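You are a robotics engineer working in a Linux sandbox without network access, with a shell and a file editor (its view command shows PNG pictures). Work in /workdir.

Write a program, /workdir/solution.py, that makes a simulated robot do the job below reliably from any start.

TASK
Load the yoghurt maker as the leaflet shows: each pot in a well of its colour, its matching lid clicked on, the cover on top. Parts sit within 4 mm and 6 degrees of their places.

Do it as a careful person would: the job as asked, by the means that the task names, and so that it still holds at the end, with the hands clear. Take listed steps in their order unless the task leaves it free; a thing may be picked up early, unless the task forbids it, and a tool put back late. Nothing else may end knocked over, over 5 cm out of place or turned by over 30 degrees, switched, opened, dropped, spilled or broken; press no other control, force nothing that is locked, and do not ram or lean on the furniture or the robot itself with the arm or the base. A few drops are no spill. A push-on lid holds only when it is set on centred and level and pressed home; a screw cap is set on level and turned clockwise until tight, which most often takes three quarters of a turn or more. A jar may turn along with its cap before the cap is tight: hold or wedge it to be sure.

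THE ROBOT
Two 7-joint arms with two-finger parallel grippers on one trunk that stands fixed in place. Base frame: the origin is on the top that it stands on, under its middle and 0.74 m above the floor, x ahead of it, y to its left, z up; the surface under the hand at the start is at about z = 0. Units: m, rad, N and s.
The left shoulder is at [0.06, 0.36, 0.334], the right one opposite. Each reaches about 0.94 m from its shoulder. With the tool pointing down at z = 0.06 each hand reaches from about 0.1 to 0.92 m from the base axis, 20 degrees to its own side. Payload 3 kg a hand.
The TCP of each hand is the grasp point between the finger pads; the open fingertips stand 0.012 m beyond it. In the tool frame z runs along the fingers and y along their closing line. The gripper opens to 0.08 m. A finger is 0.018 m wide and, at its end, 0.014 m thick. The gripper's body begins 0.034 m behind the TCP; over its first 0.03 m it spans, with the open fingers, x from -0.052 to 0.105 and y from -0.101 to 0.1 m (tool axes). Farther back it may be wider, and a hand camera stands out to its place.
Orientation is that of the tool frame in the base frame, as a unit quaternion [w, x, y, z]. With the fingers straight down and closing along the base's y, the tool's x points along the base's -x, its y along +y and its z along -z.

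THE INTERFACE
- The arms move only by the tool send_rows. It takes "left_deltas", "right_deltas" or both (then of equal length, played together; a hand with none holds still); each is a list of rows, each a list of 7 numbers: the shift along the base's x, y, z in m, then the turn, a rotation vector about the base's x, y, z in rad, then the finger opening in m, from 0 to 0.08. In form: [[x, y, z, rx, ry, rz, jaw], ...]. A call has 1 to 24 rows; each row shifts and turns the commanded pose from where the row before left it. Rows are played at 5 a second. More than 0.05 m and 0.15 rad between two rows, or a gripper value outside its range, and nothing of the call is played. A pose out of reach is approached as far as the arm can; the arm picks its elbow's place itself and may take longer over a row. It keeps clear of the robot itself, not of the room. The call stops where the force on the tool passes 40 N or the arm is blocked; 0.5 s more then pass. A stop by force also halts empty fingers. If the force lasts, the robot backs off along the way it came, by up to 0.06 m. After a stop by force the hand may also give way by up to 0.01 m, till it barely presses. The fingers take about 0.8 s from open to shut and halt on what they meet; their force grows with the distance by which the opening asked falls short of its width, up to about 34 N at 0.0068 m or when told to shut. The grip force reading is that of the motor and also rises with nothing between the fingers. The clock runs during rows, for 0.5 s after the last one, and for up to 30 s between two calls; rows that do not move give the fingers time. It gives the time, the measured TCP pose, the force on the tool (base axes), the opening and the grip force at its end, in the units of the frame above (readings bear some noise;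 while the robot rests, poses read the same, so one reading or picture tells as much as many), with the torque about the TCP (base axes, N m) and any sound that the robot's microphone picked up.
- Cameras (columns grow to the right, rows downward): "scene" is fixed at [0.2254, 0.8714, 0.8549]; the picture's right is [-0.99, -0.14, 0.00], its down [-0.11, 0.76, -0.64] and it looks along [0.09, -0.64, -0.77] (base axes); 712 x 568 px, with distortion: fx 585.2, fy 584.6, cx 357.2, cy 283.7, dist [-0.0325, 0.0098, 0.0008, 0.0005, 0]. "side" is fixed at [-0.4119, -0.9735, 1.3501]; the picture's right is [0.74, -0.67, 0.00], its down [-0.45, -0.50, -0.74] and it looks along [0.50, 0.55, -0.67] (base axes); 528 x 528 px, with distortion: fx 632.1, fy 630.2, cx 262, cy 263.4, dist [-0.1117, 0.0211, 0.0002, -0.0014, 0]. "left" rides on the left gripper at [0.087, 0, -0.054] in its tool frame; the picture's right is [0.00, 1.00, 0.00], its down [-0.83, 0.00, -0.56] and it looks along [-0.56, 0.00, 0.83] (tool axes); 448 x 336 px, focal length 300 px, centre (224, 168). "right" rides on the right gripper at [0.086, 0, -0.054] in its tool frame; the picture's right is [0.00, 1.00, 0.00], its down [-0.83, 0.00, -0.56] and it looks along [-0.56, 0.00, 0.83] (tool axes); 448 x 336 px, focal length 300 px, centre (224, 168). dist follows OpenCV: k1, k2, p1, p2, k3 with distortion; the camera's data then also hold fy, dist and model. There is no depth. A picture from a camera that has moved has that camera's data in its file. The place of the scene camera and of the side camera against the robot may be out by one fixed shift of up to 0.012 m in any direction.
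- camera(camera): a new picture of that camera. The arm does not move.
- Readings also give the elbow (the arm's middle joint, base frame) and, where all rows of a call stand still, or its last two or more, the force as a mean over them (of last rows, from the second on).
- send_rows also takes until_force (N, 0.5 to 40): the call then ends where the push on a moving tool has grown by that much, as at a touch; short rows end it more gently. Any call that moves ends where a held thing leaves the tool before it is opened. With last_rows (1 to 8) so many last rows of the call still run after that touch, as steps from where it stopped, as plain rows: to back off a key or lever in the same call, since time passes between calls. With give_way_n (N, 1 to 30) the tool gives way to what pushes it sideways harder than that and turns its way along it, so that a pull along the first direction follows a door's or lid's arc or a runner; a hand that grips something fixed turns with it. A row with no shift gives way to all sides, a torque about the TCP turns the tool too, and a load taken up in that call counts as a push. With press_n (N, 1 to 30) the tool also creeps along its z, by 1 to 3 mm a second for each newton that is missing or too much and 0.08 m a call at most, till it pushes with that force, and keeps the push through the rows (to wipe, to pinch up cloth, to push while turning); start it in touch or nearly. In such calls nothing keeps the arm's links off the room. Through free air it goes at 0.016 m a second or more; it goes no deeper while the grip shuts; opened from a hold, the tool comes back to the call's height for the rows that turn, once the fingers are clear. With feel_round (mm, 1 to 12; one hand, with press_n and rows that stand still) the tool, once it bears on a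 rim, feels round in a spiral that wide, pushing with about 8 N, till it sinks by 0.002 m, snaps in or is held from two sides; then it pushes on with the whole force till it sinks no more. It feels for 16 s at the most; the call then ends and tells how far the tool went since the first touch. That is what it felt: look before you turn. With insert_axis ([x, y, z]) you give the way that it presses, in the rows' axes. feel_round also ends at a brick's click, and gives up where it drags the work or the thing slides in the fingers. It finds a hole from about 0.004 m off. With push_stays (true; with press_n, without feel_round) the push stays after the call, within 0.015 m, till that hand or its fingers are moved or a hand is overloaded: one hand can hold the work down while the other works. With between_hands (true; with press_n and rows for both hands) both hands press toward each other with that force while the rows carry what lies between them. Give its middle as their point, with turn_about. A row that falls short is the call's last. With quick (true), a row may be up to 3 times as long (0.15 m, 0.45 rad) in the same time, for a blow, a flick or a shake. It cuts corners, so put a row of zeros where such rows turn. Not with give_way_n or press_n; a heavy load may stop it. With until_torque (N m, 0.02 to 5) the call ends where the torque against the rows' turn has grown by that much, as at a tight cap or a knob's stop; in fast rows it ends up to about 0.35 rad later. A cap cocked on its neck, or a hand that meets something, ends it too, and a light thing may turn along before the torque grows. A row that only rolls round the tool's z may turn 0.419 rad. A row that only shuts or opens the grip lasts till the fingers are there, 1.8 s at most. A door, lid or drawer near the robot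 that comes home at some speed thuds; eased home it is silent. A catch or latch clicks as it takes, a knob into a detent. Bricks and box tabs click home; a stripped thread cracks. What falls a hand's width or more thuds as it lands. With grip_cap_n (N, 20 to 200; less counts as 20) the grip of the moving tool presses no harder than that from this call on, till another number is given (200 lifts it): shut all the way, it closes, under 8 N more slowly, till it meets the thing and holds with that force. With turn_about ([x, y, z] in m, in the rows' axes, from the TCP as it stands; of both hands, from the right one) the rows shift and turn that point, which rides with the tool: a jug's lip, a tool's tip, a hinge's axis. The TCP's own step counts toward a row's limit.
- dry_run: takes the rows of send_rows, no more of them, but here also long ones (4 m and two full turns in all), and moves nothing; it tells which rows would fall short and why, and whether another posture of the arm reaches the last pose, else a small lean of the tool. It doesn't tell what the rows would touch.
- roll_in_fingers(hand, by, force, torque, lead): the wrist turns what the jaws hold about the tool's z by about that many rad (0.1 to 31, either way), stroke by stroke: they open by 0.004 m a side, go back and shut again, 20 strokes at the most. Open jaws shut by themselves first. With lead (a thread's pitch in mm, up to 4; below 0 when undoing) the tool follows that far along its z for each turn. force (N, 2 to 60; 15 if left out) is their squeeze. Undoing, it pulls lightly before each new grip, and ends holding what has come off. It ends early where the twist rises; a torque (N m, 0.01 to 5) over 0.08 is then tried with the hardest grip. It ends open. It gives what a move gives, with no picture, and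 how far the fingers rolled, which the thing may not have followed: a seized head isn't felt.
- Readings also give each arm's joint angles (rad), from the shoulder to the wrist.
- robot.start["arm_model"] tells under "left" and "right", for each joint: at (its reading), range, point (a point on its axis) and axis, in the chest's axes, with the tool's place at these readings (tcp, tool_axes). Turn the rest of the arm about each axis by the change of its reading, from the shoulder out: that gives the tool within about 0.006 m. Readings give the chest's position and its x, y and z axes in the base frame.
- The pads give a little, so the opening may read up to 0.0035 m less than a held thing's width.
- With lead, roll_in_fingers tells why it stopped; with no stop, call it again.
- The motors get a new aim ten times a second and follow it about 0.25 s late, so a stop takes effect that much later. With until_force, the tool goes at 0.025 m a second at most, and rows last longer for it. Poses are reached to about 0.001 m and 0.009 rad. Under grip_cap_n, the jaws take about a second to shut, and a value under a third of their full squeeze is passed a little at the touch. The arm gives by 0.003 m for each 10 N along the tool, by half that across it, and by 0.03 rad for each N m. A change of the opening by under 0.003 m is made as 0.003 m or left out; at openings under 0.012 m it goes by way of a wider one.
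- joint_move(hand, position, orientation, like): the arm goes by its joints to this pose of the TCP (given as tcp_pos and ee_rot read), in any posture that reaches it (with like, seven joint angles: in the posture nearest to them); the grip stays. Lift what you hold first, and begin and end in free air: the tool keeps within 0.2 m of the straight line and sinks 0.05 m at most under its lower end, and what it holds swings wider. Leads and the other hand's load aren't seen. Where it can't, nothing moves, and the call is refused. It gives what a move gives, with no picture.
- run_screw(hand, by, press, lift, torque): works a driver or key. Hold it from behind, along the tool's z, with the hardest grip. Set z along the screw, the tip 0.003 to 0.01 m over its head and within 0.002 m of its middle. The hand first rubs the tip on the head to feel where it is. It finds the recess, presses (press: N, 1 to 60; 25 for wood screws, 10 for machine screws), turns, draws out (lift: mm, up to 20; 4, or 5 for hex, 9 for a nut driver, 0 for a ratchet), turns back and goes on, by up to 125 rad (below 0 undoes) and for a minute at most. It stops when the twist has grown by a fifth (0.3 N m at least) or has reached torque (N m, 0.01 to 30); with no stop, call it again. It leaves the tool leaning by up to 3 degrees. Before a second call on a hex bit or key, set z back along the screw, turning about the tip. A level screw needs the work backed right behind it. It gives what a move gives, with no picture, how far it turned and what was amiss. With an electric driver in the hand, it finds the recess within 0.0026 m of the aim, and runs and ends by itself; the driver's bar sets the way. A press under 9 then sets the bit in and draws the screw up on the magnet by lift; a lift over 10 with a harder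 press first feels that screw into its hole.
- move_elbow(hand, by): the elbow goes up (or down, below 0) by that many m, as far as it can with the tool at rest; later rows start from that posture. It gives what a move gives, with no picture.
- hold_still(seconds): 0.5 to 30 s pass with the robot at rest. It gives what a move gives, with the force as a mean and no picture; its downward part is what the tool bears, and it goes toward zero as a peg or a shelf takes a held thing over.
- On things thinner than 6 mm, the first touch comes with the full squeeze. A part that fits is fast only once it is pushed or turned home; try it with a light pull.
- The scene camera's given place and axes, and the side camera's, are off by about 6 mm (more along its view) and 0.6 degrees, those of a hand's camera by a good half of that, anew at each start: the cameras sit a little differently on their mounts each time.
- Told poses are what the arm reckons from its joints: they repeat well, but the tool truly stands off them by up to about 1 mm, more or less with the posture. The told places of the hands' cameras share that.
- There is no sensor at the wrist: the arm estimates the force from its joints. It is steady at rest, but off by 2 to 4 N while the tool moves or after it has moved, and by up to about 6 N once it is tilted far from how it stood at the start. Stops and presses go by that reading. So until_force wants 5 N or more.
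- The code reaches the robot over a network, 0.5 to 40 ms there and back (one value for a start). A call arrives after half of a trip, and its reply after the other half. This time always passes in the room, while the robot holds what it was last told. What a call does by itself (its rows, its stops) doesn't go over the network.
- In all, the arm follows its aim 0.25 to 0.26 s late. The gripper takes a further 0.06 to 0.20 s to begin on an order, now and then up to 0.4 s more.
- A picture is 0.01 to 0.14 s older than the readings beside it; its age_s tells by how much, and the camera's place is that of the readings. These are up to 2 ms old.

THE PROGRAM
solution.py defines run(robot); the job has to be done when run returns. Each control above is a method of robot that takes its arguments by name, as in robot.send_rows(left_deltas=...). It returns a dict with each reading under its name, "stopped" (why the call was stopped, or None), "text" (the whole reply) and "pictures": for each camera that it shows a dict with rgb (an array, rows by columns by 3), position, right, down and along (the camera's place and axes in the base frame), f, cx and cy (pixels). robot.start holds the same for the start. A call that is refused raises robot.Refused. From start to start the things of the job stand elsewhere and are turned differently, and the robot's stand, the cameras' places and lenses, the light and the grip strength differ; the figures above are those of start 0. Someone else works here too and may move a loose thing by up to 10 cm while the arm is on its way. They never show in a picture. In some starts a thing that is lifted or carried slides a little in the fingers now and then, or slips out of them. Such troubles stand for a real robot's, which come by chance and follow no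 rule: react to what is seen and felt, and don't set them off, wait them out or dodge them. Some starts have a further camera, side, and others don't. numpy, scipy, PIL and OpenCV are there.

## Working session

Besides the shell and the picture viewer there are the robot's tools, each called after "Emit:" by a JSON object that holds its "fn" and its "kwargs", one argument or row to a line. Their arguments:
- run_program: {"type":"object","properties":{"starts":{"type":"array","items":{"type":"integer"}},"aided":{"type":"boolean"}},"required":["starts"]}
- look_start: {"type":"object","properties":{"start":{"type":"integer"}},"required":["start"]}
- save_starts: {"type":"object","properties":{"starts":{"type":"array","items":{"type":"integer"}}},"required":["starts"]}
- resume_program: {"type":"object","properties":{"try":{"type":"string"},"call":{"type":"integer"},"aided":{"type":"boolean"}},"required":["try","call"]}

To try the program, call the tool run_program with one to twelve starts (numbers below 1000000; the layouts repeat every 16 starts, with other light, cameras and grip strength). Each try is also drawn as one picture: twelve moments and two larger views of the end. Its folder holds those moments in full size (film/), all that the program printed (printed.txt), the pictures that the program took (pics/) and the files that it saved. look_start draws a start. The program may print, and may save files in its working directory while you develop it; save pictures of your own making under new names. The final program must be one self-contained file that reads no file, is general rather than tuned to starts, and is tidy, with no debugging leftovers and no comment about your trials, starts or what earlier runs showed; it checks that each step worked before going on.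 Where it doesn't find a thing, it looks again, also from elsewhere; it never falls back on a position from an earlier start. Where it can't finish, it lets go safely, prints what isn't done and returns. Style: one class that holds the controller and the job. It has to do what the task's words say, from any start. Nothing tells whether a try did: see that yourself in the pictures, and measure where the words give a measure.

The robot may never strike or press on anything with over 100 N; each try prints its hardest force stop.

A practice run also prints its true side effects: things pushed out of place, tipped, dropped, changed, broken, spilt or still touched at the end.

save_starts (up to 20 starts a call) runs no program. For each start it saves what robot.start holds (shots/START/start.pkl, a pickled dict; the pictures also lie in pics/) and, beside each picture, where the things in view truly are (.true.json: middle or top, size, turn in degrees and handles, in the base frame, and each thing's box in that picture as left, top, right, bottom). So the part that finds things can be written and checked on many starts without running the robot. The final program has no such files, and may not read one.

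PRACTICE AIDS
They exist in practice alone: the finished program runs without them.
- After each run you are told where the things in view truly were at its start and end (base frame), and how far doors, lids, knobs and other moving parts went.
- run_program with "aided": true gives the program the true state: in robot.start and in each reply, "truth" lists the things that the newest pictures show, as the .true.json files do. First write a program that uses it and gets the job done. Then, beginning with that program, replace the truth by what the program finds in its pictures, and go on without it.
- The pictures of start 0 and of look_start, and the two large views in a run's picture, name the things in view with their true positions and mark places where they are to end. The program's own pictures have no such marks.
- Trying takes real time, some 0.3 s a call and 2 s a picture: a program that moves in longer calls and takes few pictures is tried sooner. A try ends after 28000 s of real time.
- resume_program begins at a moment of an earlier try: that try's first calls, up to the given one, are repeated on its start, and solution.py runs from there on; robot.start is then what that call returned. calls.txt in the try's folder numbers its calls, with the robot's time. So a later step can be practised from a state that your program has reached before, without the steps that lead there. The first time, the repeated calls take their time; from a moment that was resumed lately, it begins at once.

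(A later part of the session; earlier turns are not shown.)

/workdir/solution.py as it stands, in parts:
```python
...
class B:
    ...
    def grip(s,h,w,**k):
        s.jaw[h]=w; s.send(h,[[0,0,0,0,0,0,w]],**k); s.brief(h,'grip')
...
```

```bash
mkdir -p /workdir/src && cd /workdir && cat > src/a_head.py <<'EOF'
"""Load the yoghurt maker in the leaflet's order: pots, lids, cover.

Things are found with the hand cameras by fitting their known shapes to the pictures. Grasps and
paths are chosen on a sphere model of the robot. Each step is checked by sight, touch or sound.
"""
from types import SimpleNamespace as Record

import cv2
import numpy as np
from scipy.ndimage import map_coordinates
from scipy.optimize import least_squares
from scipy.spatial.transform import Rotation

HANDS = ("left", "right")
COLOURS = ("red", "yellow", "blue")
UP = np.array([0.0, 0.0, 1.0])

# Shapes of the things (m). A thing's place is the middle of its underside.
RADIUS = {"pot": 0.026, "lid": 0.028}
HEIGHT = {"pot": 0.066, "lid": 0.012, "cover": 0.058, "maker": 0.044, "leaflet": 0.265}
HALF = {"cover": (0.123, 0.085), "maker": (0.130, 0.092), "leaflet": (0.210, 0.0965)}
KNOB_RADIUS, KNOB_TOP = 0.014, 0.080
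WELL_PITCH, WELL_FLOOR, DECK = 0.076, 0.014, 0.036
LID_SEAT = 0.071
WALL_X = 0.76

# How the things are held: the finger opening before, during and after the grip.
OPENING = {"pot": (0.072, 0.047, 0.062), "lid": (0.074, 0.055, 0.066), "cover": (0.060, 0.028, 0.045)}
GRIP_HEIGHT = {"pot": 0.051, "lid": 0.0135, "cover": 0.073}
CARRY_HEIGHT = 0.098

# The camera mast between the arms, as spheres (x, y, z, radius).
MAST = np.array([[0, 0, 0.025, 0.05], [-0.05, 0, 0.1, 0.035], [0, 0, 0.1, 0.035], [0.035, 0, 0.1, 0.03]]
                + [[0.012 - 0.25 * z, 0, z, 0.023] for z in np.arange(0.14, 0.9, 0.035)])


# ---------------------------------------------------------------- geometry

def dot(a, b):
    return (a * b).sum(-1)


def norm(v):
    return np.linalg.norm(v, axis=-1)


def unit(v):
    return v / np.maximum(norm(v), 1e-12)[..., None]


def turned(matrices, vectors):
    return np.einsum("...ij,...j->...i", matrices, vectors)


def wrap(angle, period=2 * np.pi):
    return (angle + period / 2) % period - period / 2


def spin(axis, angle):
    """Rotation matrices about one axis, one for each angle."""
    angle = np.asarray(angle, float)[..., None, None]
    k = np.cross(np.eye(3), axis)
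    return np.eye(3) + np.sin(angle) * k + (1 - np.cos(angle)) * (k @ k)


def rotation(vector):
    return Rotation.from_rotvec(vector).as_matrix()


def rotvec(matrix):
    return Rotation.from_matrix(matrix).as_rotvec()


def righting(axis):
    """The least rotation that stands this axis upright."""
    return rotation(unit(np.cross(axis, UP)) * np.arccos(np.clip(axis[2], -1, 1)))


def tool_down(yaw, tilt=0.0):
    """Tool axes with a level closing line. A positive tilt raises the camera's side."""
    return spin(UP, yaw) @ spin(np.array([0.0, 1.0, 0.0]), tilt) @ np.diag([-1.0, 1.0, -1.0])


def grid(*axes):
    return [a.ravel() for a in np.meshgrid(*axes, indexing="ij")]


def circle(count):
    angle = np.arange(count) * 2 * np.pi / count
    return np.stack([np.cos(angle), np.sin(angle), np.zeros(count)], -1)


def make_thing(kind, place, colour=None, yaw=0.0, axis=UP):
    return Record(kind=kind, colour=colour, place=np.array(place, float), yaw=yaw, axis=np.array(axis, float))


def well_places(maker):
    """Middles of the six wells at deck height, two of each colour in turn."""
    column, row = grid([-1, 0, 1], [-0.5, 0.5])
    local = np.stack([column * WELL_PITCH, row * WELL_PITCH, np.full(6, DECK)], -1)
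    return maker.place + local @ spin(UP, maker.yaw).T


def distance_to(thing, points):
    """Distance of points from a thing's solid; zero inside it."""
    offset = points - thing.place
    if thing.kind in RADIUS:
        height = offset @ thing.axis
        aside = norm(offset - height[..., None] * thing.axis) - RADIUS[thing.kind]
        beyond = np.maximum(height - HEIGHT[thing.kind], -height)
        return np.hypot(np.maximum(aside, 0), np.maximum(beyond, 0))
    local = offset @ spin(UP, thing.yaw)
    aside = norm(np.maximum(abs(local[..., :2]) - HALF[thing.kind], 0))
    distance = np.hypot(aside, np.maximum(local[..., 2] - HEIGHT[thing.kind], 0))
    if thing.kind == "cover":
        knob = np.hypot(np.maximum(norm(local[..., :2]) - KNOB_RADIUS, 0), np.maximum(local[..., 2] - KNOB_TOP, 0))
        return np.minimum(distance, knob)
    if thing.kind == "leaflet":
        face = unit(np.array([0, -HEIGHT["leaflet"], 2 * HALF["leaflet"][1]]))
        return np.maximum(distance, (local + [0, HALF["leaflet"][1], 0]) @ face - 0.008)
    return distance


def thing_spheres(thing):
    """Spheres (x, y, z, radius) that stand in for a carried thing."""
    if thing.kind == "cover":
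        x, y, z = grid(np.linspace(-0.108, 0.108, 7), np.linspace(-0.07, 0.07, 5), [0.018, 0.042])
        centres, radius = np.stack([x, y, z], -1) @ spin(UP, thing.yaw).T, 0.02
    else:
        radius = min(HEIGHT[thing.kind] / 2, 0.012)
        ring = circle(8) * (RADIUS[thing.kind] - radius)
        levels = np.unique([radius, HEIGHT[thing.kind] - radius])
        centres = np.vstack([ring + z * UP for z in levels]) @ righting(thing.axis)
    return np.column_stack([centres + thing.place, np.full(len(centres), radius)])


def least_gap(a, radii_a, b, radii_b, pairs=True):
    """Least gap between two sets of spheres, for each entry of a batch."""
    a, b = a.astype(np.float32), b.astype(np.float32)
    square = dot(a, a)[..., None] + dot(b, b)[..., None, :] - 2 * a @ np.swapaxes(b, -1, -2)
    reach = np.where(pairs, radii_a[:, None] + radii_b, -1).astype(np.float32)
    return (np.sqrt(np.maximum(square, 0)) - reach).min((-1, -2))


# ---------------------------------------------------------------- the robot's model

def hand_spheres(opening):
    """The gripper with its camera as spheres (x, y, z, radius) in the tool frame."""
    spheres = [(0, y, -0.058, 0.024) for y in np.linspace(-0.077, 0.077, 9)]
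    spheres += [(0, y, -0.08, 0.031) for y in np.linspace(-0.072, 0.072, 5)]
    spheres += [(-0.034, 0, -0.058, 0.024), (0.092, 0, -0.06, 0.023), (0.055, 0, -0.08, 0.015)]
    for side in (-1, 1):
        for x in (-1, 1):
            spheres += [(x * 0.01, side * 0.089, -0.046, 0.012)]
            spheres += [(x * 0.004, side * (opening / 2 + 0.007), z, 0.0075) for z in (0.005, -0.004)]
        spheres += [(0, side * (opening / 2 + out), z, 0.012) for out, z in ((0.012, -0.014), (0.016, -0.027))]
    return np.array(spheres)


def arm_model(start, hand):
    """Joint axes and link spheres of one arm in the base frame, at its start posture."""
    told = start["arm_model"][hand]
    chest, origin = np.array(start["chest axes"]).T, np.array(start["chest position"])
    points, axes = np.array(told["point"]) @ chest.T + origin, unit(np.array(told["axis"]) @ chest.T)
    tcp, tool = chest @ told["tcp"] + origin, rotation(rotvec(chest @ np.array(told["tool_axes"]).T))
    shoulder, elbow, wrist = points[1], points[3], points[4]
    foot, side, z = shoulder * [1, 1, 0], np.sign(axes[0, 2]), tool[:, 2]
    upper, fore = unit(points[2] - shoulder), axes[4] * np.sign(axes[4] @ (wrist - elbow))
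    a2, a4, a6 = side * axes[1], side * axes[3], side * axes[5]
    knuckle = points[6] + z * (z @ (wrist - points[6]))
    links = [
        [(foot + 0.03 * UP, 0.075), (foot + [-0.07, 0, 0.03], 0.075), (foot + 0.09 * UP, 0.066)],
        [(foot + 0.15 * UP, 0.058), (foot + 0.2 * UP, 0.058), (shoulder - 0.07 * UP - 0.03 * a2, 0.066),
         (shoulder - 0.07 * a2, 0.066)],
        [(shoulder + 0.07 * a2, 0.066), (shoulder, 0.06), (shoulder + 0.07 * upper + 0.03 * a2, 0.064),
         (shoulder + 0.13 * upper, 0.058), (shoulder + 0.18 * upper, 0.058)],
        [(shoulder + 0.23 * upper, 0.058), ((shoulder + 0.23 * upper + elbow + 0.06 * a4) / 2, 0.058),
         (elbow + 0.06 * a4, 0.057)],
        [(elbow - 0.06 * a4, 0.057), (elbow, 0.055), (wrist - 0.33 * fore - 0.02 * a4, 0.058),
         (wrist - 0.28 * fore, 0.058)],
        [(wrist - 0.23 * fore, 0.058), (wrist - 0.175 * fore + 0.04 * a6, 0.045),
         (wrist - 0.12 * fore + 0.075 * a6, 0.036), (wrist - 0.06 * fore + 0.08 * a6, 0.036)],
        [(wrist + 0.075 * a6, 0.062), (wrist - 0.018 * a6, 0.058), ((wrist + knuckle) / 2, 0.05),
         (knuckle, 0.052), (knuckle - 0.035 * z, 0.05)],
        [(tcp - 0.16 * z, 0.047), (tcp - 0.12 * z, 0.047)]
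        + [(tcp - 0.12 * z + y * tool[:, 1], 0.032) for y in (-0.06, 0.06)],
    ]
    return Record(points=points, axes=axes, at=np.array(told["at"]), limits=np.array(told["range"]),
                  tcp=tcp, tool=tool, foot=foot, side=side,
                  link=np.array([k for k, link in enumerate(links) for _ in link]),
                  centres=np.array([centre for link in links for centre, _ in link]),
                  radii=np.array([radius for link in links for _, radius in link]))


def forward(arm, postures):
    """Link spheres' centres, TCP and tool axes for each posture."""
    postures = np.atleast_2d(postures)
    turns, shifts = [np.tile(np.eye(3), (len(postures), 1, 1))], [np.zeros((len(postures), 3))]
    for point, axis, change in zip(arm.points, arm.axes, (postures - arm.at).T):
        step = spin(axis, change)
        shifts.append(shifts[-1] + turned(turns[-1], point - step @ point))
        turns.append(turns[-1] @ step)
    centres = np.stack([turns[k] @ centre + shifts[k] for k, centre in zip(arm.link, arm.centres)], 1)
    return centres, turns[-1] @ arm.tcp + shifts[-1], turns[-1] @ arm.tool


def angle_about(axis, source, target):
    return np.arctan2(dot(np.cross(source, target), axis), dot(source, target) - dot(source, axis) * dot(target, axis))


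def two_turns(outer, inner, source, target, branch):
    """Angles about two square axes that carry source onto target, and whether they exist."""
    a, b = dot(target, outer), dot(source, inner)
    rest = dot(source, source) - a * a - b * b
    between = (a[:, None] * outer + b[:, None] * inner
               + (branch * np.sqrt(np.maximum(rest, 0)))[:, None] * np.cross(outer, inner))
    return angle_about(outer, between, target), angle_about(inner, source, between), rest > 0


def joint_room(arm, postures):
    return np.minimum(postures - arm.limits[:, 0], arm.limits[:, 1] - postures).min(-1)


def inverse(arm, places, tools, samples=40):
    """All postures for the given poses, with the last joint sampled. Returns pose indices and postures."""
    shoulder, elbow, wrist, flange = arm.points[[1, 3, 4, 6]]
    axes = arm.axes
    index, last, wrist_branch, shoulder_branch = grid(
        np.arange(len(places)), np.linspace(*(arm.limits[6] + [0.1, -0.1]), samples), [-1, 1], [-1, 1])
    whole, undo_last = tools[index] @ arm.tool.T, spin(axes[6], arm.at[6] - last)
    seen = turned(np.swapaxes(whole, 1, 2), shoulder - places[index]) + arm.tcp - flange
    seen = turned(np.swapaxes(undo_last, 1, 2), seen) + flange - wrist
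    upper, fore = shoulder - elbow, wrist - elbow
    cosine = (upper @ upper + fore @ fore - dot(seen, seen)) / (2 * norm(upper) * norm(fore))
    d4 = np.arccos(unit(upper) @ unit(fore)) - np.arccos(np.clip(cosine, -1, 1))
    d5, d6, solved = two_turns(axes[4], axes[5], seen, spin(axes[3], -d4) @ upper - fore, wrist_branch)
    rest = whole @ undo_last @ spin(axes[5], -d6) @ spin(axes[4], -d5) @ spin(axes[3], -d4)
    d1, d2, _ = two_turns(axes[0], axes[1], np.tile(axes[2], (len(index), 1)), rest @ axes[2], shoulder_branch)
    d3 = angle_about(axes[2], axes[1], spin(axes[1], -d2) @ spin(axes[0], -d1) @ rest @ axes[1])
    middle = arm.limits.mean(1)
    postures = middle + wrap(arm.at + np.stack([d1, d2, d3, d4, d5, d6, last - arm.at[6]], 1) - middle)
    valid = solved & (abs(cosine) < 1) & (joint_room(arm, postures) > 0.06)
    return index[valid], postures[valid]


def shortfall(value, wanted):
    return np.maximum(1 - value / wanted, 0) ** 2

EOF
cat > src/c_motion.py <<'EOF'

class Setback(Exception):
    """A step did not work out and has to be tried again."""


class YoghurtJob:
    """The controller and the job."""

    def __init__(self, robot):
        self.robot = robot
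        self.now = dict(robot.start)
        self.arms = {hand: arm_model(robot.start, hand) for hand in HANDS}
        self.jaw = {hand: 0.08 for hand in HANDS}
        self.mount = {hand: np.zeros(6) for hand in HANDS}
        self.fixtures = np.vstack([MAST] + [[*picture["position"], 0.05] for name, picture
                                            in robot.start["pictures"].items() if name not in HANDS])
        self.maker = self.leaflet = self.cover = None
        self.loose = []
        self.potted = {}
        self.lidded = set()
        self.load = {hand: None for hand in HANDS}
        self.heard = ""

    # ------------------------------------------------------------ readings and plain moves

    def call(self, control, **arguments):
        reply = getattr(self.robot, control)(**arguments)
        self.now.update(reply)
        self.heard += str(reply.get("heard") or "")
        return reply

    def pose(self, hand):
        w, x, y, z = self.now[hand + "_ee_rot"]
        return np.array(self.now[hand + "_tcp_pos"]), Rotation.from_quat([x, y, z, w]).as_matrix()

    def posture(self, hand):
        return np.array(self.now[hand + "_joint angles"])

    def rows_through(self, hand, poses, step, turn_step=0.13):
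        rows = []
        place, tool = self.pose(hand)
        for next_place, next_tool in poses:
            shift, turn = next_place - place, rotvec(next_tool @ tool.T)
            count = max(1, int(np.ceil(max(norm(shift) / step, norm(turn) / turn_step))))
            rows += [[*map(float, shift / count), *map(float, turn / count), self.jaw[hand]]] * count
            place, tool = next_place, next_tool
        return rows

    def play(self, hand, rows, **options):
        """Plays rows; returns why they were stopped, or None."""
        for first in range(0, len(rows), 24):
            stopped = self.call("send_rows", **{hand + "_deltas": rows[first:first + 24]}, **options)["stopped"]
            if stopped:
                return stopped
        return None

    def still(self, hand, count):
        return [[0.0] * 6 + [self.jaw[hand]]] * count

    def in_reach(self, hand, poses):
        rows = self.rows_through(hand, poses, np.inf, np.inf)
        return "fall short" not in self.robot.dry_run(**{hand + "_deltas": rows})["text"]

    def glide(self, hand, poses, step=0.04, within=0.004):
        """Straight moves through free air, ending at rest on the last pose."""
        for _ in range(3):
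            if self.play(hand, self.rows_through(hand, poses, step) + self.still(hand, 2)):
                raise Setback("a move was stopped")
            poses = poses[-1:]
            if norm(self.pose(hand)[0] - poses[0][0]) < within:
                return
        if norm(self.pose(hand)[0] - poses[0][0]) > 0.005:
            raise Setback("a move fell short")

    def lower(self, hand, place, tool, step=0.005, force=8):
        """A straight move that ends at a touch; returns whether it did."""
        return bool(self.play(hand, self.rows_through(hand, [(place, tool)], step), until_force=force))

    def rise(self, hand, height):
        """Goes straight up to this height of the TCP, as far as the arm can."""
        place, tool = self.pose(hand)
        for _ in range(2):
            if self.pose(hand)[0][2] < height - 0.003:
                self.play(hand, self.rows_through(hand, [(np.array([*place[:2], height]), tool)], 0.03)
                          + self.still(hand, 1))

    def set_jaw(self, hand, opening):
        self.jaw[hand] = float(opening)
        self.play(hand, self.still(hand, 1))

    # ------------------------------------------------------------ clearance

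    def obstacles(self, skip=None):
        things = [self.maker, self.leaflet, self.cover, *self.loose]
        for well, pot in self.potted.items():
            things.append(pot)
            if well in self.lidded:
                things.append(make_thing("lid", [*pot.place[:2], LID_SEAT]))
        return [thing for thing in things if thing is not None and thing is not skip]

    def room_gap(self, centres, radii, skip=None, table=True):
        """Least gap between spheres and the room, for each entry of a batch."""
        gap = WALL_X - centres[..., 0]
        if table:
            gap = np.minimum(gap, centres[..., 2])
        for thing in self.obstacles(skip):
            gap = np.minimum(gap, distance_to(thing, centres))
        return (gap - radii).min(-1)

    def tool_spheres(self, hand, opening=None):
        spheres = hand_spheres(self.jaw[hand] if opening is None else opening)
        load = self.load[hand]
        return spheres if load is None else np.vstack([spheres, load.spheres])

    def tool_gaps(self, places, tools, spheres, skip=None):
        """Gaps of a gripper at these poses to the room and to the robot's fixed parts."""
        centres = places[:, None] + spheres[:, :3] @ np.swapaxes(tools, 1, 2)
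        body = spheres[:, 2] < -0.02
        room = np.minimum(self.room_gap(centres, spheres[:, 3], skip, table=False),
                          (centres[:, body, 2] - spheres[body, 3]).min(1))
        fixed = np.vstack([self.fixtures] + [np.column_stack([arm.centres[:5], arm.radii[:5]])
                                             for arm in self.arms.values()])
        return room, least_gap(centres, spheres[:, 3], fixed[:, :3], fixed[:, 3])

    def arm_spheres(self, hand, postures, spheres):
        arm = self.arms[hand]
        centres, places, tools = forward(arm, postures)
        centres = np.concatenate([centres, places[:, None] + spheres[:, :3] @ np.swapaxes(tools, 1, 2)], 1)
        return centres, np.append(arm.radii, spheres[:, 3]), np.append(arm.link, np.full(len(spheres), 8))

    def arm_gaps(self, hand, postures, spheres, skip=None, other_posture=None):
        """Gaps of a whole arm in these postures to the room and to the robot."""
        other = HANDS[1 - HANDS.index(hand)]
        centres, radii, link = self.arm_spheres(hand, postures, spheres)
        moving, outer, inner = link > 2, link > 4, link < 6
        room = np.minimum(self.room_gap(centres[:, moving], radii[moving], skip, table=False),
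                          self.room_gap(centres[:, moving & (link < 8)], radii[moving & (link < 8)], skip))
        own = least_gap(centres[:, outer], radii[outer], centres[:, inner], radii[inner],
                        link[outer, None] - link[inner] >= 3)
        posture = self.posture(other) if other_posture is None else other_posture
        others, other_radii, _ = self.arm_spheres(other, posture, self.tool_spheres(other))
        near = least_gap(centres[:, moving], radii[moving], np.vstack([others[0], self.fixtures[:, :3]]),
                         np.append(other_radii, self.fixtures[:, 3]))
        return room, np.minimum(own, near)

    # ------------------------------------------------------------ moves by the joints

    def rest_posture(self, hand, outward=1.0):
        """A raised posture, turned outward by this angle."""
        return np.array([-outward, -0.6, 0.0, 1.8, 0.0, 1.9, 0.0])

    def joint_route(self, hand, goal):
        """Postures that lead clear of everything to the goal, or None."""
        arm, start, spheres = self.arms[hand], self.posture(hand), self.tool_spheres(hand)

        def margins(postures):
            room, body = self.arm_gaps(hand, postures, spheres)
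            return np.stack([room, body, forward(arm, postures)[1][:, 2]], 1)

        ends = margins(np.array([start, goal]))

        def is_clear(route):
            for first, second in zip(route, route[1:]):
                postures = np.linspace(first, second, int(abs(second - first).max() / 0.05) + 2)
                away = abs(postures[:, None] - np.array([start, goal])).max(2)
                wanted = np.minimum([0.035, 0.025, 0.16], (ends - 0.004 + 0.03 * away[..., None]).min(1))
                if (margins(postures[::4]) < wanted[::4]).any() or (margins(postures) < wanted).any():
                    return False
            return True

        if is_clear([start, goal]):
            return [goal]
        random = np.random.default_rng(0)
        rest = self.rest_posture(hand, 0.0)
        for attempt in range(240):
            spread = 0.15 + attempt / 300
            vias = []
            for share in [0.5] if attempt % 2 == 0 else [0.1, 0.9]:
                via = start + share * (goal - start)
                via += random.uniform(0, spread) * (rest - via) * [0, 1, 1, 1, 1, 1, 0]
                via += random.normal(0, 0.6 * spread, 7)
                vias.append(np.clip(via, arm.limits[:, 0] + 0.15, arm.limits[:, 1] - 0.15))
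            if (margins(np.array(vias)) > [0.035, 0.025, 0.16]).all() and is_clear([start, *vias, goal]):
                return [*vias, goal]
        return None

    def swing(self, hand, goal):
        """Goes to a posture in short joint moves along a clear route."""
        route = self.joint_route(hand, goal)
        if route is None:
            raise Setback("no clear way for the %s arm" % hand)
        previous = self.posture(hand)
        for corner in route:
            count = int(np.ceil(abs(corner - previous).max() / 0.9))
            for posture in np.linspace(previous, corner, count + 1)[1:]:
                _, places, tools = forward(self.arms[hand], posture)
                x, y, z, w = Rotation.from_matrix(tools[0]).as_quat().tolist()
                try:
                    reply = self.call("joint_move", hand=hand, position=places[0].tolist(),
                                      orientation=[w, x, y, z], like=posture.tolist())
                except self.robot.Refused as refusal:
                    raise Setback("a joint move was refused") from refusal
                if reply["stopped"]:
                    raise Setback("a joint move was stopped")
            previous = corner

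    def rate_postures(self, hand, places, tools, spheres, skip=None):
        """Workable postures for these poses, best first, as (pose index, posture, cost)."""
        arm, other = self.arms[hand], HANDS[1 - HANDS.index(hand)]
        room, body = self.tool_gaps(places, tools, spheres, skip)
        free = np.flatnonzero((room > 0.002) & (body > 0.006))
        if not len(free):
            return []
        index, postures = inverse(arm, places[free], tools[free])
        index = free[index]
        tilt = np.arccos(np.clip(-tools[index, 2, 2], -1, 1))
        ease = (4 * shortfall(joint_room(arm, postures), 0.35) + 3 * tilt
                + abs(postures) @ [0.15, 0, 0.35, 0, 0.35, 0, 0] + 0.15 * abs(postures[:, 6] - arm.limits[6].mean()))
        order = np.argsort(ease + 6 * shortfall(room[index], 0.02) + 8 * shortfall(body[index], 0.04))
        rated = []
        for first in range(0, len(order), 400):
            batch = order[first:first + 400]
            arm_room, arm_body = self.arm_gaps(hand, postures[batch], spheres, skip, self.rest_posture(other, 0.4))
            cost = ease[batch] + 6 * shortfall(arm_room, 0.02) + 8 * shortfall(arm_body, 0.04)
            valid = (arm_room > 0.002) & (arm_body > 0.006)
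            rated += zip(index[batch][valid], postures[batch][valid], cost[valid])
            if len(rated) > 250:
                break
        return sorted(rated, key=lambda entry: entry[2])

    def make_way(self, hand, postures):
        """Rests the other arm where it is clear of these postures of the working one."""
        other, spheres = HANDS[1 - HANDS.index(hand)], self.tool_spheres(hand)
        rests = [self.rest_posture(other, outward) for outward in (1.0, 0.4, 1.6, 0.0, 2.2)]
        rests.sort(key=lambda rest: abs(rest - self.posture(other)).max() > 0.1)
        gaps = np.array([self.arm_gaps(hand, np.array(postures), spheres, None, rest)[1].min() for rest in rests])
        rest = rests[np.argmax(gaps >= min(gaps.max(), 0.08) - 0.002)]
        if abs(rest - self.posture(other)).max() > 0.1:
            self.swing(other, rest)

    def go_to(self, hand, place, tool):
        """Brings an empty hand to a pose in free air."""
        rated = self.rate_postures(hand, place[None], tool[None], self.tool_spheres(hand))
        if not rated:
            raise Setback("a pose is out of reach")
        posture = min(rated, key=lambda entry: entry[2] + 0.2 * abs(entry[1] - self.posture(hand)).max())[1]
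        self.make_way(hand, [posture])
        self.swing(hand, posture)
        self.play(hand, self.still(hand, 1))
EOF
cat > src/d_job.py <<'EOF'

    # ------------------------------------------------------------ picking up

    def grip_point(self, thing, tilt):
        height = GRIP_HEIGHT[thing.kind]
        if thing.kind == "lid":
            height += 0.012 * (np.cos(tilt) - 1) + 0.009 * abs(np.sin(tilt))
        return thing.place + np.multiply.outer(height + 0 * tilt, UP)

    def grasps(self, thing):
        """Ways to take a thing from above, best first."""
        tilts = [0] if thing.kind == "cover" else [0, -10, 10, -20, 20, 30, 40]
        yaw, tilt = np.radians(grid(np.arange(0, 360, 15), tilts))
        places, tools = self.grip_point(thing, tilt), tool_down(yaw, tilt)
        spheres = hand_spheres(OPENING[thing.kind][0])
        options = []
        for hand in HANDS:
            for index, posture, cost in self.rate_postures(hand, places, tools, spheres, thing):
                cost += 1.5 * norm(thing.place - self.arms[hand].foot)
                options.append(Record(hand=hand, place=places[index], tool=tools[index], tilt=tilt[index],
                                      yaw=yaw[index], posture=posture, cost=cost))
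        return sorted(options, key=lambda option: option.cost)

    def hover_posture(self, thing, grasp):
        """The posture over a grasp from which the hand can go straight down to it, or None."""
        posture, spheres = grasp.posture, hand_spheres(OPENING[thing.kind][0])
        top = max(grasp.place[2] + 0.06, 0.11)
        for height in np.linspace(grasp.place[2], top, 3)[1:]:
            _, postures = inverse(self.arms[grasp.hand], np.array([[*grasp.place[:2], height]]), grasp.tool[None], 200)
            postures = postures[abs(postures - posture).max(1) < 0.4]
            if not len(postures):
                return None
            other = HANDS[1 - HANDS.index(grasp.hand)]
            room, body = self.arm_gaps(grasp.hand, postures, spheres, thing, self.rest_posture(other, 0.4))
            cost = norm(postures - posture) + 2 * shortfall(body, 0.04)
            best = np.argmin(cost + shortfall(joint_room(self.arms[grasp.hand], postures), 0.3))
            if room[best] < 0.003 or body[best] < 0.006:
                return None
            posture = postures[best]
        return posture

    def approach(self, thing):
        """Brings a hand over the thing and returns a grasp that the arm can make from there."""
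        refused = []
        for grasp in self.grasps(thing):
            if any(grasp.hand == old.hand and abs(grasp.posture - old.posture).max() < 0.35 for old in refused):
                continue
            hover = self.hover_posture(thing, grasp)
            if hover is None:
                continue
            self.make_way(grasp.hand, [grasp.posture, hover])
            self.set_jaw(grasp.hand, OPENING[thing.kind][0])
            try:
                self.swing(grasp.hand, hover)
                if self.in_reach(grasp.hand, [(grasp.place, grasp.tool)]):
                    return grasp
            except Setback as setback:
                print("Approach:", setback)
            refused.append(grasp)
            if len(refused) == 8:
                break
        raise Setback("no way to reach the %s" % thing.kind)

    def pick(self, thing):
        """Takes a thing and lifts it; returns the hand that holds it."""
        grasp = self.approach(thing)
        hand, planned = grasp.hand, thing.place.copy()
        self.play(hand, self.still(hand, 1))
        self.sight(hand, thing)
        if norm(thing.place - planned) > 0.012:
            raise Setback("the %s has been moved" % thing.kind)
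        place = self.grip_point(thing, grasp.tilt)
        hover = np.array([*place[:2], self.pose(hand)[0][2]])
        if self.tool_gaps(place[None], grasp.tool[None], self.tool_spheres(hand), thing)[0][0] < 0:
            raise Setback("something is in the fingers' way")
        self.glide(hand, [(hover, grasp.tool)])
        if self.lower(hand, place, grasp.tool) and self.pose(hand)[0][2] > place[2] + 0.003:
            raise Setback("the hand touched something on its way down")
        if norm(self.pose(hand)[0] - place) > 0.004:
            raise Setback("the hand fell short of the %s" % thing.kind)
        self.set_jaw(hand, 0.0)
        self.take_load(hand, thing)
        self.check_grip(hand)
        if thing is self.cover:
            self.cover = None
        self.loose = [other for other in self.loose if other is not thing]
        self.rise(hand, place[2] - thing.place[2] + CARRY_HEIGHT)
        self.check_grip(hand)
        return hand

    def take_load(self, hand, thing):
        """Notes how the thing sits in the hand."""
        place, tool = self.pose(hand)
        spheres = thing_spheres(thing)
        spheres[:, :3] = (spheres[:, :3] - place) @ tool
        self.load[hand] = Record(kind=thing.kind, colour=thing.colour, spheres=spheres,
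                                 place=(thing.place - place) @ tool, axis=thing.axis @ tool,
                                 length=spin(UP, thing.yaw)[:, 0] @ tool)

    def held(self, hand):
        """The thing in the hand, in the base frame."""
        (place, tool), load = self.pose(hand), self.load[hand]
        length = tool @ load.length
        return make_thing(load.kind, place + tool @ load.place, load.colour,
                          np.arctan2(length[1], length[0]), tool @ load.axis)

    def check_grip(self, hand):
        kind = self.load[hand].kind
        if abs(self.now[hand + "_gripper_width"] - OPENING[kind][1]) > 0.006:
            raise Setback("the %s is not in the fingers" % kind)

    # ------------------------------------------------------------ carrying and setting down

    def carry(self, hand, goal, yaw=None):
        """Carries the load, upright, to above the place where its underside is to come."""
        load, (start, tool) = self.load[hand], self.pose(hand)
        thing = self.held(hand)
        if yaw is None:
            turns = wrap(np.radians(np.arange(0, 360, 7.5)))
        else:
            turns = wrap(yaw - thing.yaw + np.array([0, np.pi]))
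        upright = righting(thing.axis) @ tool
        tools = spin(UP, turns) @ upright
        places = goal - tools @ load.place
        best = {}
        for index, posture, cost in self.rate_postures(hand, places, tools, hand_spheres(OPENING[load.kind][2])):
            best.setdefault(index, (cost + 0.3 * abs(turns[index]), posture))
        order = sorted(best, key=lambda index: best[index][0])
        if not order:
            raise Setback("no room to set the %s down" % load.kind)
        self.make_way(hand, [self.posture(hand), best[order[0]][1]])
        lift = (CARRY_HEIGHT - goal[2]) * UP
        for index in order[:10]:
            for turn in (turns[index], turns[index] - 2 * np.pi * np.sign(turns[index])):
                for poses in self.level_paths(hand, places[index] + lift, upright, turn)[:3]:
                    if self.in_reach(hand, poses + [(places[index], tools[index])]):
                        self.glide(hand, poses)
                        self.check_grip(hand)
                        return
        for index in order[:3]:
            rated = self.rate_postures(hand, (places[index] + lift + 0.02 * UP)[None], tools[index][None],
                                       self.tool_spheres(hand))
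            if rated:
                self.swing(hand, rated[0][1])
                self.glide(hand, [(places[index] + lift, tools[index])])
                self.check_grip(hand)
                return
        raise Setback("no way to carry the %s" % load.kind)

    def level_paths(self, hand, end, tool, turn):
        """Paths at carrying height that keep the gripper and its load clear, the best first."""
        start, spheres = self.pose(hand)[0], self.tool_spheres(hand)
        middle, foot = (start + end) / 2, self.arms[hand].foot
        vias = [middle] + [np.array([x, y, end[2]]) for x in (0.3, 0.37, 0.44) for y in (start[1], middle[1])]
        vias += [foot + end[2] * UP + 0.32 * unit((point - foot) * [1, 1, 0]) for point in (start, middle)]
        share = np.linspace(0, 1, 21)
        paths = []
        for via in vias:
            lengths = np.cumsum([0, norm(via - start), norm(end - via)]) + [0, 1e-6, 2e-6]
            places = np.stack([np.interp(share * lengths[2], lengths, axis) for axis in zip(start, via, end)], 1)
            for late in (0.0, 0.4):
                tools = spin(UP, turn * np.clip((share - late) / (1 - late), 0, 1)) @ tool
                room, body = self.tool_gaps(places, tools, spheres)
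                if room.min() > min(0.008, room[0] - 0.002) and body.min() > min(0.015, body[0] - 0.002):
                    cost = lengths[2] + 0.1 * late + shortfall(body, 0.08).mean() + shortfall(room, 0.03).mean()
                    paths.append((cost, list(zip(places[2::2], tools[2::2]))))
        return [poses for _, poses in sorted(paths, key=lambda path: path[0])]

    def pose_for(self, hand, goal, yaw=None):
        """The tool's pose that puts the load's underside, upright, at the goal."""
        thing, tool = self.held(hand), self.pose(hand)[1]
        tool = righting(thing.axis) @ tool
        if yaw is not None:
            tool = spin(UP, wrap(yaw - thing.yaw, np.pi)) @ tool
        return goal - tool @ self.load[hand].place, tool

    def seat(self, hand, goal, yaw=None):
        """Lowers the load until it bears; returns how far above the goal it did."""
        if not self.lower(hand, *self.pose_for(hand, goal + 0.005 * UP, yaw)):
            self.lower(hand, *self.pose_for(hand, goal - 0.006 * UP, yaw), step=0.0012, force=6)
        self.check_grip(hand)
        return self.held(hand).place[2] - goal[2]

    def release(self, hand, clear=0.125):
        self.set_jaw(hand, OPENING[self.load[hand].kind][2])
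        self.load[hand] = None
        self.rise(hand, clear)

    # ------------------------------------------------------------ the job

    def put_pot(self, pot, well):
        hand = self.pick(pot)
        self.carry(hand, np.array([*well_places(self.maker)[well, :2], WELL_FLOOR]))
        for height in (DECK + 0.014, None, DECK + 0.014, None):
            self.sight_load(hand)
            middle = well_places(self.maker)[well, :2]
            self.glide(hand, [self.pose_for(hand, np.array([*middle, self.held(hand).place[2]]))], within=0.001)
            if height:
                self.lower(hand, *self.pose_for(hand, np.array([*middle, height])))
                self.play(hand, self.still(hand, 1))
            elif self.seat(hand, np.array([*middle, WELL_FLOOR])) < 0.006:
                break
            else:
                self.rise(hand, self.pose(hand)[0][2] + 0.014)
        else:
            raise Setback("the pot does not go into its well")
        self.potted[well] = make_thing("pot", [*middle, WELL_FLOOR], pot.colour)
        self.release(hand)
        self.sight_well(hand, well)

    def put_lid(self, lid, well):
        hand = self.pick(lid)
        self.carry(hand, np.array([*self.potted[well].place[:2], LID_SEAT]))
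        self.sight_load(hand, well)
        middle = self.potted[well].place[:2]
        self.glide(hand, [self.pose_for(hand, np.array([*middle, self.held(hand).place[2]]))], within=0.0007)
        self.heard = ""
        above = self.seat(hand, np.array([*middle, LID_SEAT]))
        print("lid above", above, self.heard)
        self.release(hand, 0.11)
        self.lidded.add(well)
        self.sight_well(hand, well)
        self.press_lid(hand, well)

    def press_lid(self, hand, well):
        top = np.array([*self.potted[well].place[:2], LID_SEAT + HEIGHT["lid"] + 0.012])
        tool = righting(-self.pose(hand)[1][:, 2]) @ self.pose(hand)[1]
        self.jaw[hand] = 0.014
        self.glide(hand, [(top + 0.016 * UP, tool)])
        self.set_jaw(hand, 0.014)
        self.lower(hand, top - 0.004 * UP, tool, step=0.002, force=6)
        print("touch", self.pose(hand)[0][2] - top[2], self.heard)
        for force in (20, 30):
            self.play(hand, self.still(hand, 8), press_n=force)
            print("press", force, self.pose(hand)[0] - top, self.now[hand + "_wrist_force"], self.heard)
            if self.heard:
                break
        self.rise(hand, 0.13)

    def put_cover(self):
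        hand = self.pick(self.cover)
        self.carry(hand, self.maker.place + DECK * UP, self.maker.yaw)
        self.sight_load(hand)
        self.glide(hand, [self.pose_for(hand, self.maker.place + CARRY_HEIGHT * UP, self.maker.yaw)], within=0.001)
        above = self.seat(hand, self.maker.place + DECK * UP, self.maker.yaw)
        print("cover above", above)
        self.cover = self.held(hand)
        self.release(hand, 0.2)
        self.sight_well(hand, 0)

    def recover(self):
        for hand in HANDS:
            if self.jaw[hand] == 0:
                self.load[hand] = None
                self.set_jaw(hand, 0.07)
            self.rise(hand, 0.13)
        self.survey()

    def work(self):
        for hand in HANDS:
            place, tool = self.pose(hand)
            self.glide(hand, [(place + [-0.02, 0, 0.06], tool), (np.array([0.42, place[1], 0.45]), tool)])
        self.survey()
        self.calibrate()
        for kind in ("pot", "lid"):
            for well in range(6):
                for _ in range(4):
                    try:
                        options = [t for t in self.loose if (t.kind, t.colour) == (kind, COLOURS[well // 2])]
                        if not options:
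                            raise Setback("not found")
                        thing = max(options, key=lambda t: min(norm(t.place - a.foot) for a in self.arms.values()))
                        (self.put_pot if kind == "pot" else self.put_lid)(thing, well)
                        break
                    except Setback as setback:
                        print("Setback:", kind, well, setback)
                        self.recover()
        for _ in range(3):
            try:
                self.put_cover()
                break
            except Setback as setback:
                print("Setback: cover", setback)
                self.recover()
        for hand in HANDS:
            self.swing(hand, self.rest_posture(hand))
EOF
cat > dev/aided.py <<'EOF'

import pickle, time, traceback
NAMES={'strawberry pot':('pot','red'),'mango pot':('pot','yellow'),'plain pot':('pot','blue'),'red lid':('lid','red'),'yellow lid':('lid','yellow'),'blue lid':('lid','blue'),'clear cover':('cover',None),'yoghurt maker':('maker',None),'leaflet':('leaflet',None)}
def true_things(truth):
    out=[]
    for t in truth or []:
        if t['name'] not in NAMES: continue
        k,c=NAMES[t['name']]; th=make_thing(k,[*t['centre'][:2],t['centre'][2]-t['size'][2]/2],c,np.radians(t['yaw'])); th.tilt=t['tilt']; out.append(th)
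    return out
class Aided(YoghurtJob):
    shots=[]
    def call(self,control,**a):
        r=super().call(control,**a)
        if control!='camera':
            h=a.get('hand') or ('left' if 'left_deltas' in a else 'right')
            extra=[l for l in r['text'].split('\n') if not l.startswith(('left_','right_','chest','truth','time','stops so')) and 'joints allow' not in l]
            dev=np.round(abs(np.array(a['like'])-self.posture(h)).max(),2) if 'like' in a else ''
            print('  %6.1f %s %s %s w%.4f F%s q%s %s %s'%(r['time'],control[:5],h[0],r[h+'_tcp_pos'],r[h+'_gripper_width'],r[h+'_wrist_force'],np.round(r[h+'_joint angles'],1).tolist(),dev,' '.join(extra)[:260]))
        return r
    def in_reach(self,hand,poses):
        rows=self.rows_through(hand,poses,np.inf,np.inf); t=self.robot.dry_run(**{hand+'_deltas':rows})['text'].split('\n')[0]
        if 'fall short' in t: print('  dry',t[:250])
        return 'fall short' not in t
    def approach(self,thing):
        t0=time.process_time(); print('PICK',thing.kind,thing.colour,np.round(thing.place,3)); g=super().approach(thing)
        print('GRASP',g.hand,'yaw',round(np.degrees(g.yaw)),'tilt',round(np.degrees(g.tilt)),'cost %.2f'%g.cost,'cpu %.1f'%(time.process_time()-t0)); return g
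    def shot(self,cam,name,**k):
        r=self.robot.camera(camera=cam)
        self.shots.append(dict(name=name,cam=cam,pic=r['pictures'][cam],st={k:v for k,v in self.now.items() if k not in('pictures','truth','text')},truth=r.get('truth'),load=self.load.get(cam),**k))
        return true_things(r.get('truth'))
    def absorb(self,T):
        for t in T:
            if t.kind=='maker': self.maker=t
            if t.kind=='leaflet': self.leaflet=t
            if t.kind=='cover' and t.place[2]<.01:
                if self.cover is None: self.cover=t
                self.cover.place,self.cover.yaw=t.place,t.yaw
    def survey(self):
        first=self.maker is None
        if first: self.leaflet=make_thing('leaflet',[.58,.15,0],yaw=-np.pi/2)
        A=[]
        for hand,x,y,tilt in (('left',.425,.62,44),('left',.425,.32,44),('left',.38,.36,10),('left',.38,.05,10),('left',.425,.02,44),('right',.425,-.3,44),('right',.38,-.3,10),('right',.425,-.62,44)):
            self.go_to(hand,np.array([x,y,.42]),tool_down(0.,np.radians(tilt))); A+=self.shot(hand,'survey')
        self.shot('scene','scene')
        self.absorb(A); self.loose=[]
        for t in A:
            if t.kind in RADIUS and t.tilt>20: print('TIPPED',t)
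            if t.kind in RADIUS and t.place[2]<.005 and t.tilt<20 and all(norm(t.place-u.place)>.01 for u in self.loose): self.loose.append(t)
        print('SURVEY',len(self.loose))
    def calibrate(self):
        for hand in ('right','left'):
            d=self.maker.place-self.arms[hand].foot; a=np.arctan2(d[1],d[0])
            for yaw,tilt in ((-1.3,0),(0,.5),(1.3,0)):
                try:
                    self.go_to(hand,self.maker.place+[0,0,.19],tool_down(a+yaw,tilt)); self.absorb(self.shot(hand,'calib'))
                except Setback as e: print('calib',e)
    def sight(self,hand,thing):
        T=self.shot(hand,'hover',kind=thing.kind,colour=thing.colour,at=thing.place.copy()); self.absorb(T)
        c=[t for t in T if (t.kind,t.colour)==(thing.kind,thing.colour) and norm(t.place-thing.place)<.12]
        if not c: raise Setback('not in sight')
        t=min(c,key=lambda t:norm(t.place-thing.place)); thing.place=t.place
    def sight_load(self,hand,well=None):
        T=self.shot(hand,'load',well=well); self.absorb(T); h=self.held(hand)
        t=min([t for t in T if (t.kind,t.colour)==(h.kind,h.colour)],key=lambda t:norm(t.place-h.place))
        print('INHAND',h.kind,np.round((t.place-h.place)*1000,1),'tilt',t.tilt,'yaw',round(np.degrees(wrap(t.yaw-h.yaw))))
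        self.take_load(hand,t)
        if well is not None:
            self.potted[well].place=min([t for t in T if t.kind=='pot'],key=lambda t:norm(t.place-self.potted[well].place)).place
    def sight_well(self,hand,well):
        self.play(hand,self.still(hand,1)); T=self.shot(hand,'well',well=well); w=well_places(self.maker)[well]
        print('WELL',[(t.kind,np.round((t.place-w*[1,1,0])*1000).tolist(),t.tilt) for t in T if norm((t.place-w)[:2])<.03])
def run(robot):
    j=Aided(robot)
    try: j.work()
    except Exception: traceback.print_exc(); print(traceback.format_exc())
    pickle.dump(j.shots,open('shots.pkl','wb')); print('cpu',time.process_time())
EOF
python3 - <<'EOF'
import pickle,sys
exec(open('/workdir/src/a_head.py').read())
# which way do the colours run along the maker's own x axis?
import json
for s in (0,5,6):
    st=pickle.load(open(f'/workdir/shots/{s}/start.pkl','rb')); p=st['pictures']['scene']
    t=[t for t in json.load(open(f'/workdir/shots/{s}/pics/000_scene.true.json'))['things'] if 'maker' in t['name']][0]
    m=make_thing('maker',[*t['centre'][:2],0],yaw=np.radians(t['yaw']))
    for w in well_places(m)[::2]:
        c=(w+circle(30)*.0295-p['position'])@np.array([p['right'],p['down'],p['along']]).T
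        uv=(c[:,:2]/c[:,2:]*p['f']+[p['cx'],p['cy']]).astype(int); px=p['rgb'][uv[:,1],uv[:,0]].astype(int); print(s,px[np.ptp(px,axis=1).argmax()],end=' ')
    print()
EOF
cat src/a_head.py src/c_motion.py src/d_job.py dev/aided.py > solution.py; python3 -c "import solution"
```

```text
0 [170 142  71] 0 [171 147  89] 0 [127  64  61] 
5 [128  65  70] 5 [159 141  72] 5 [ 77  99 135] 
6 [153  67  72] 6 [168 152  71] 6 [ 66  95 141] 
```

Emit:
{"fn": "run_program", "kwargs": {
  "starts": [0],
  "aided": true
}}

```text
start 0: the program ran to its end; ended at 765 s after 650 calls; force stops 0; side effects: ym pot broken; ym pot broken; ym pot broken; ym pot broken; ym pot broken; picture: runs/006_start0/film.png
truly, at the start (base frame, m): yoghurt maker middle [0.32, 0.1, 0.022], turned -90.0 degrees; strawberry pot middle [0.186, 0.382, 0.033], turned -33.0 degrees; strawberry pot middle [0.255, 0.392, 0.033], turned 149.0 degrees; mango pot middle [0.394, 0.381, 0.033], turned 166.0 degrees; mango pot middle [0.245, 0.554, 0.033], turned -65.0 degrees; plain pot middle [0.104, 0.184, 0.033], turned 71.0 degrees; plain pot middle [0.395, 0.47, 0.033], turned -18.0 degrees; clear cover middle [0.552, -0.235, 0.04], turned 170.0 degrees; red lid middle [0.294, -0.283, 0.006], turned 82.0 degrees; red lid middle [0.266, -0.091, 0.006], turned 169.0 degrees; yellow lid middle [0.147, -0.106, 0.006], turned -22.0 degrees; yellow lid middle [0.167, 0.08, 0.006], turned -49.0 degrees; blue lid middle [0.171, -0.233, 0.006], turned -63.0 degrees; blue lid middle [0.361, -0.132, 0.006], turned -97.0 degrees; leaflet middle [0.586, 0.257, 0.133], turned -93.0 degrees
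truly, at the end (base frame, m): yoghurt maker middle [0.32, 0.1, 0.022], turned -90.0 degrees; strawberry pot middle [0.359, 0.176, 0.047], turned -25.0 degrees; strawberry pot middle [0.281, 0.177, 0.047], turned -166.0 degrees; mango pot middle [0.282, 0.101, 0.047], turned 157.0 degrees; mango pot middle [0.359, 0.101, 0.047], turned -60.0 degrees; plain pot middle [0.358, 0.024, 0.047], turned 72.0 degrees; plain pot middle [0.283, 0.023, 0.047], turned -48.0 degrees; clear cover middle [0.321, 0.1, 0.076], turned -90.0 degrees; red lid middle [0.359, 0.176, 0.077], turned 82.0 degrees; red lid middle [0.281, 0.177, 0.077], turned 169.0 degrees; yellow lid middle [0.359, 0.101, 0.077], turned -6.0 degrees; yellow lid middle [0.282, 0.101, 0.077], turned -4.0 degrees; blue lid middle [0.358, 0.024, 0.077], turned -62.0 degrees; blue lid middle [0.283, 0.023, 0.077], turned -97.0 degrees
 -0.0] 0.0 
   731.1 send_ r [-0.1241, -0.6143, 0.6541] w0.0602 F[1.2, -0.3, -0.3] q[-2.1, -0.6, -0.0, 1.8, -0.0, 1.9, 0.0]  
   733.8 joint r [0.1501, -0.8115, 0.5017] w0.0602 F[0.1, 0.5, -1.4] q[-1.3, -0.3, -0.0, 2.0, -0.0, 1.4, -0.2] 0.04 
   735.7 joint r [0.5038, -0.6403, 0.3147] w0.0602 F[1.0, -0.9, -0.3] q[-0.7, -0.1, 0.1, 2.2, -0.0, 1.0, -0.5] 0.05 
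   738.4 joint r [0.5519, -0.2349, 0.1328] w0.0602 F[0.1, 0.6, -0.8] q[0.1, 0.2, 0.1, 2.4, -0.0, 0.6, -0.8] 0.01 
GRASP right yaw 60 tilt 0 cost 0.87 cpu 0.1
   739.1 send_ r [0.5519, -0.2349, 0.1329] w0.0602 F[0.1, 0.6, -0.9] q[0.1, 0.2, 0.1, 2.4, -0.0, 0.6, -0.8]  
   740.2 send_ r [0.5517, -0.235, 0.1327] w0.0602 F[1.7, -0.9, -0.8] q[0.1, 0.2, 0.1, 2.4, -0.0, 0.5, -0.8]  
   743.2 send_ r [0.5523, -0.2355, 0.0732] w0.0602 F[1.8, -0.6, 0.4] q[0.2, 0.4, 0.1, 2.4, -0.1, 0.4, -0.7]  
   744.3 send_ r [0.5522, -0.2355, 0.0731] w0.0276 F[1.2, -1.3, 0.7] q[0.2, 0.4, 0.1, 2.4, -0.1, 0.4, -0.7]  
   745.8 send_ r [0.5519, -0.235, 0.1707] w0.0276 F[1.3, 0.4, -3.2] q[0.1, 0.1, 0.1, 2.4, -0.0, 0.6, -0.8]  
   750.8 send_ r [0.3202, 0.0996, 0.1705] w0.0276 F[0.0, -0.4, -2.8] q[0.5, 0.2, 0.5, 2.3, -0.2, 0.7, -1.6]  
INHAND cover [0.9 0.4 0.6] tilt 0 yaw 0
   751.9 send_ r [0.3203, 0.0995, 0.1705] w0.0276 F[0.1, -0.5, -2.8] q[0.5, 0.2, 0.5, 2.3, -0.2, 0.7, -1.6]  
   754.8 send_ r [0.3205, 0.0993, 0.1133] w0.0276 F[1.7, -0.8, -2.3] q[0.6, 0.3, 0.5, 2.3, -0.3, 0.6, -1.5]  
   756.9 send_ r [0.3208, 0.0995, 0.1093] w0.0276 F[0.0, 0.9, -2.8] q[0.6, 0.4, 0.5, 2.3, -0.3, 0.5, -1.5]  stopped in row 8 (right hand): the force on the tool changed by as much as was asked; the commanded pose now lies on the row's line, as far along as the tool got
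cover above 0.0007999999999999882
   757.8 send_ r [0.3209, 0.0996, 0.1093] w0.0446 F[0.1, 0.8, -0.5] q[0.6, 0.4, 0.5, 2.3, -0.3, 0.5, -1.5]  
   759.3 send_ r [0.3203, 0.0991, 0.2003] w0.0446 F[0.5, -0.1, -1.4] q[0.5, 0.1, 0.5, 2.3, -0.1, 0.7, -1.7]  
   760.0 send_ r [0.3204, 0.0992, 0.2001] w0.0446 F[0.5, -0.1, -1.3] q[0.5, 0.2, 0.5, 2.3, -0.1, 0.7, -1.7]  
WELL [('pot', [-1.0, 1.0, 14.0], 0), ('lid', [-1.0, 1.0, 71.0], 0)]
   760.8 joint l [0.2306, 0.6242, 0.6546] w0.0141 F[0.4, -0.6, 0.8] q[-1.0, -0.6, 0.0, 1.8, 0.0, 1.9, -0.0] 0.0 
   762.7 joint r [0.5521, -0.3543, 0.4383] w0.0446 F[0.8, 0.5, -1.5] q[-0.2, -0.2, 0.2, 2.0, -0.1, 1.3, -0.8] 0.06 
   764.9 joint r [0.2293, -0.6248, 0.6547] w0.0446 F[0.5, -0.4, -1.1] q[-1.0, -0.6, 0.0, 1.8, 0.0, 1.9, -0.0] 0.01 
cpu 10.257253876
```

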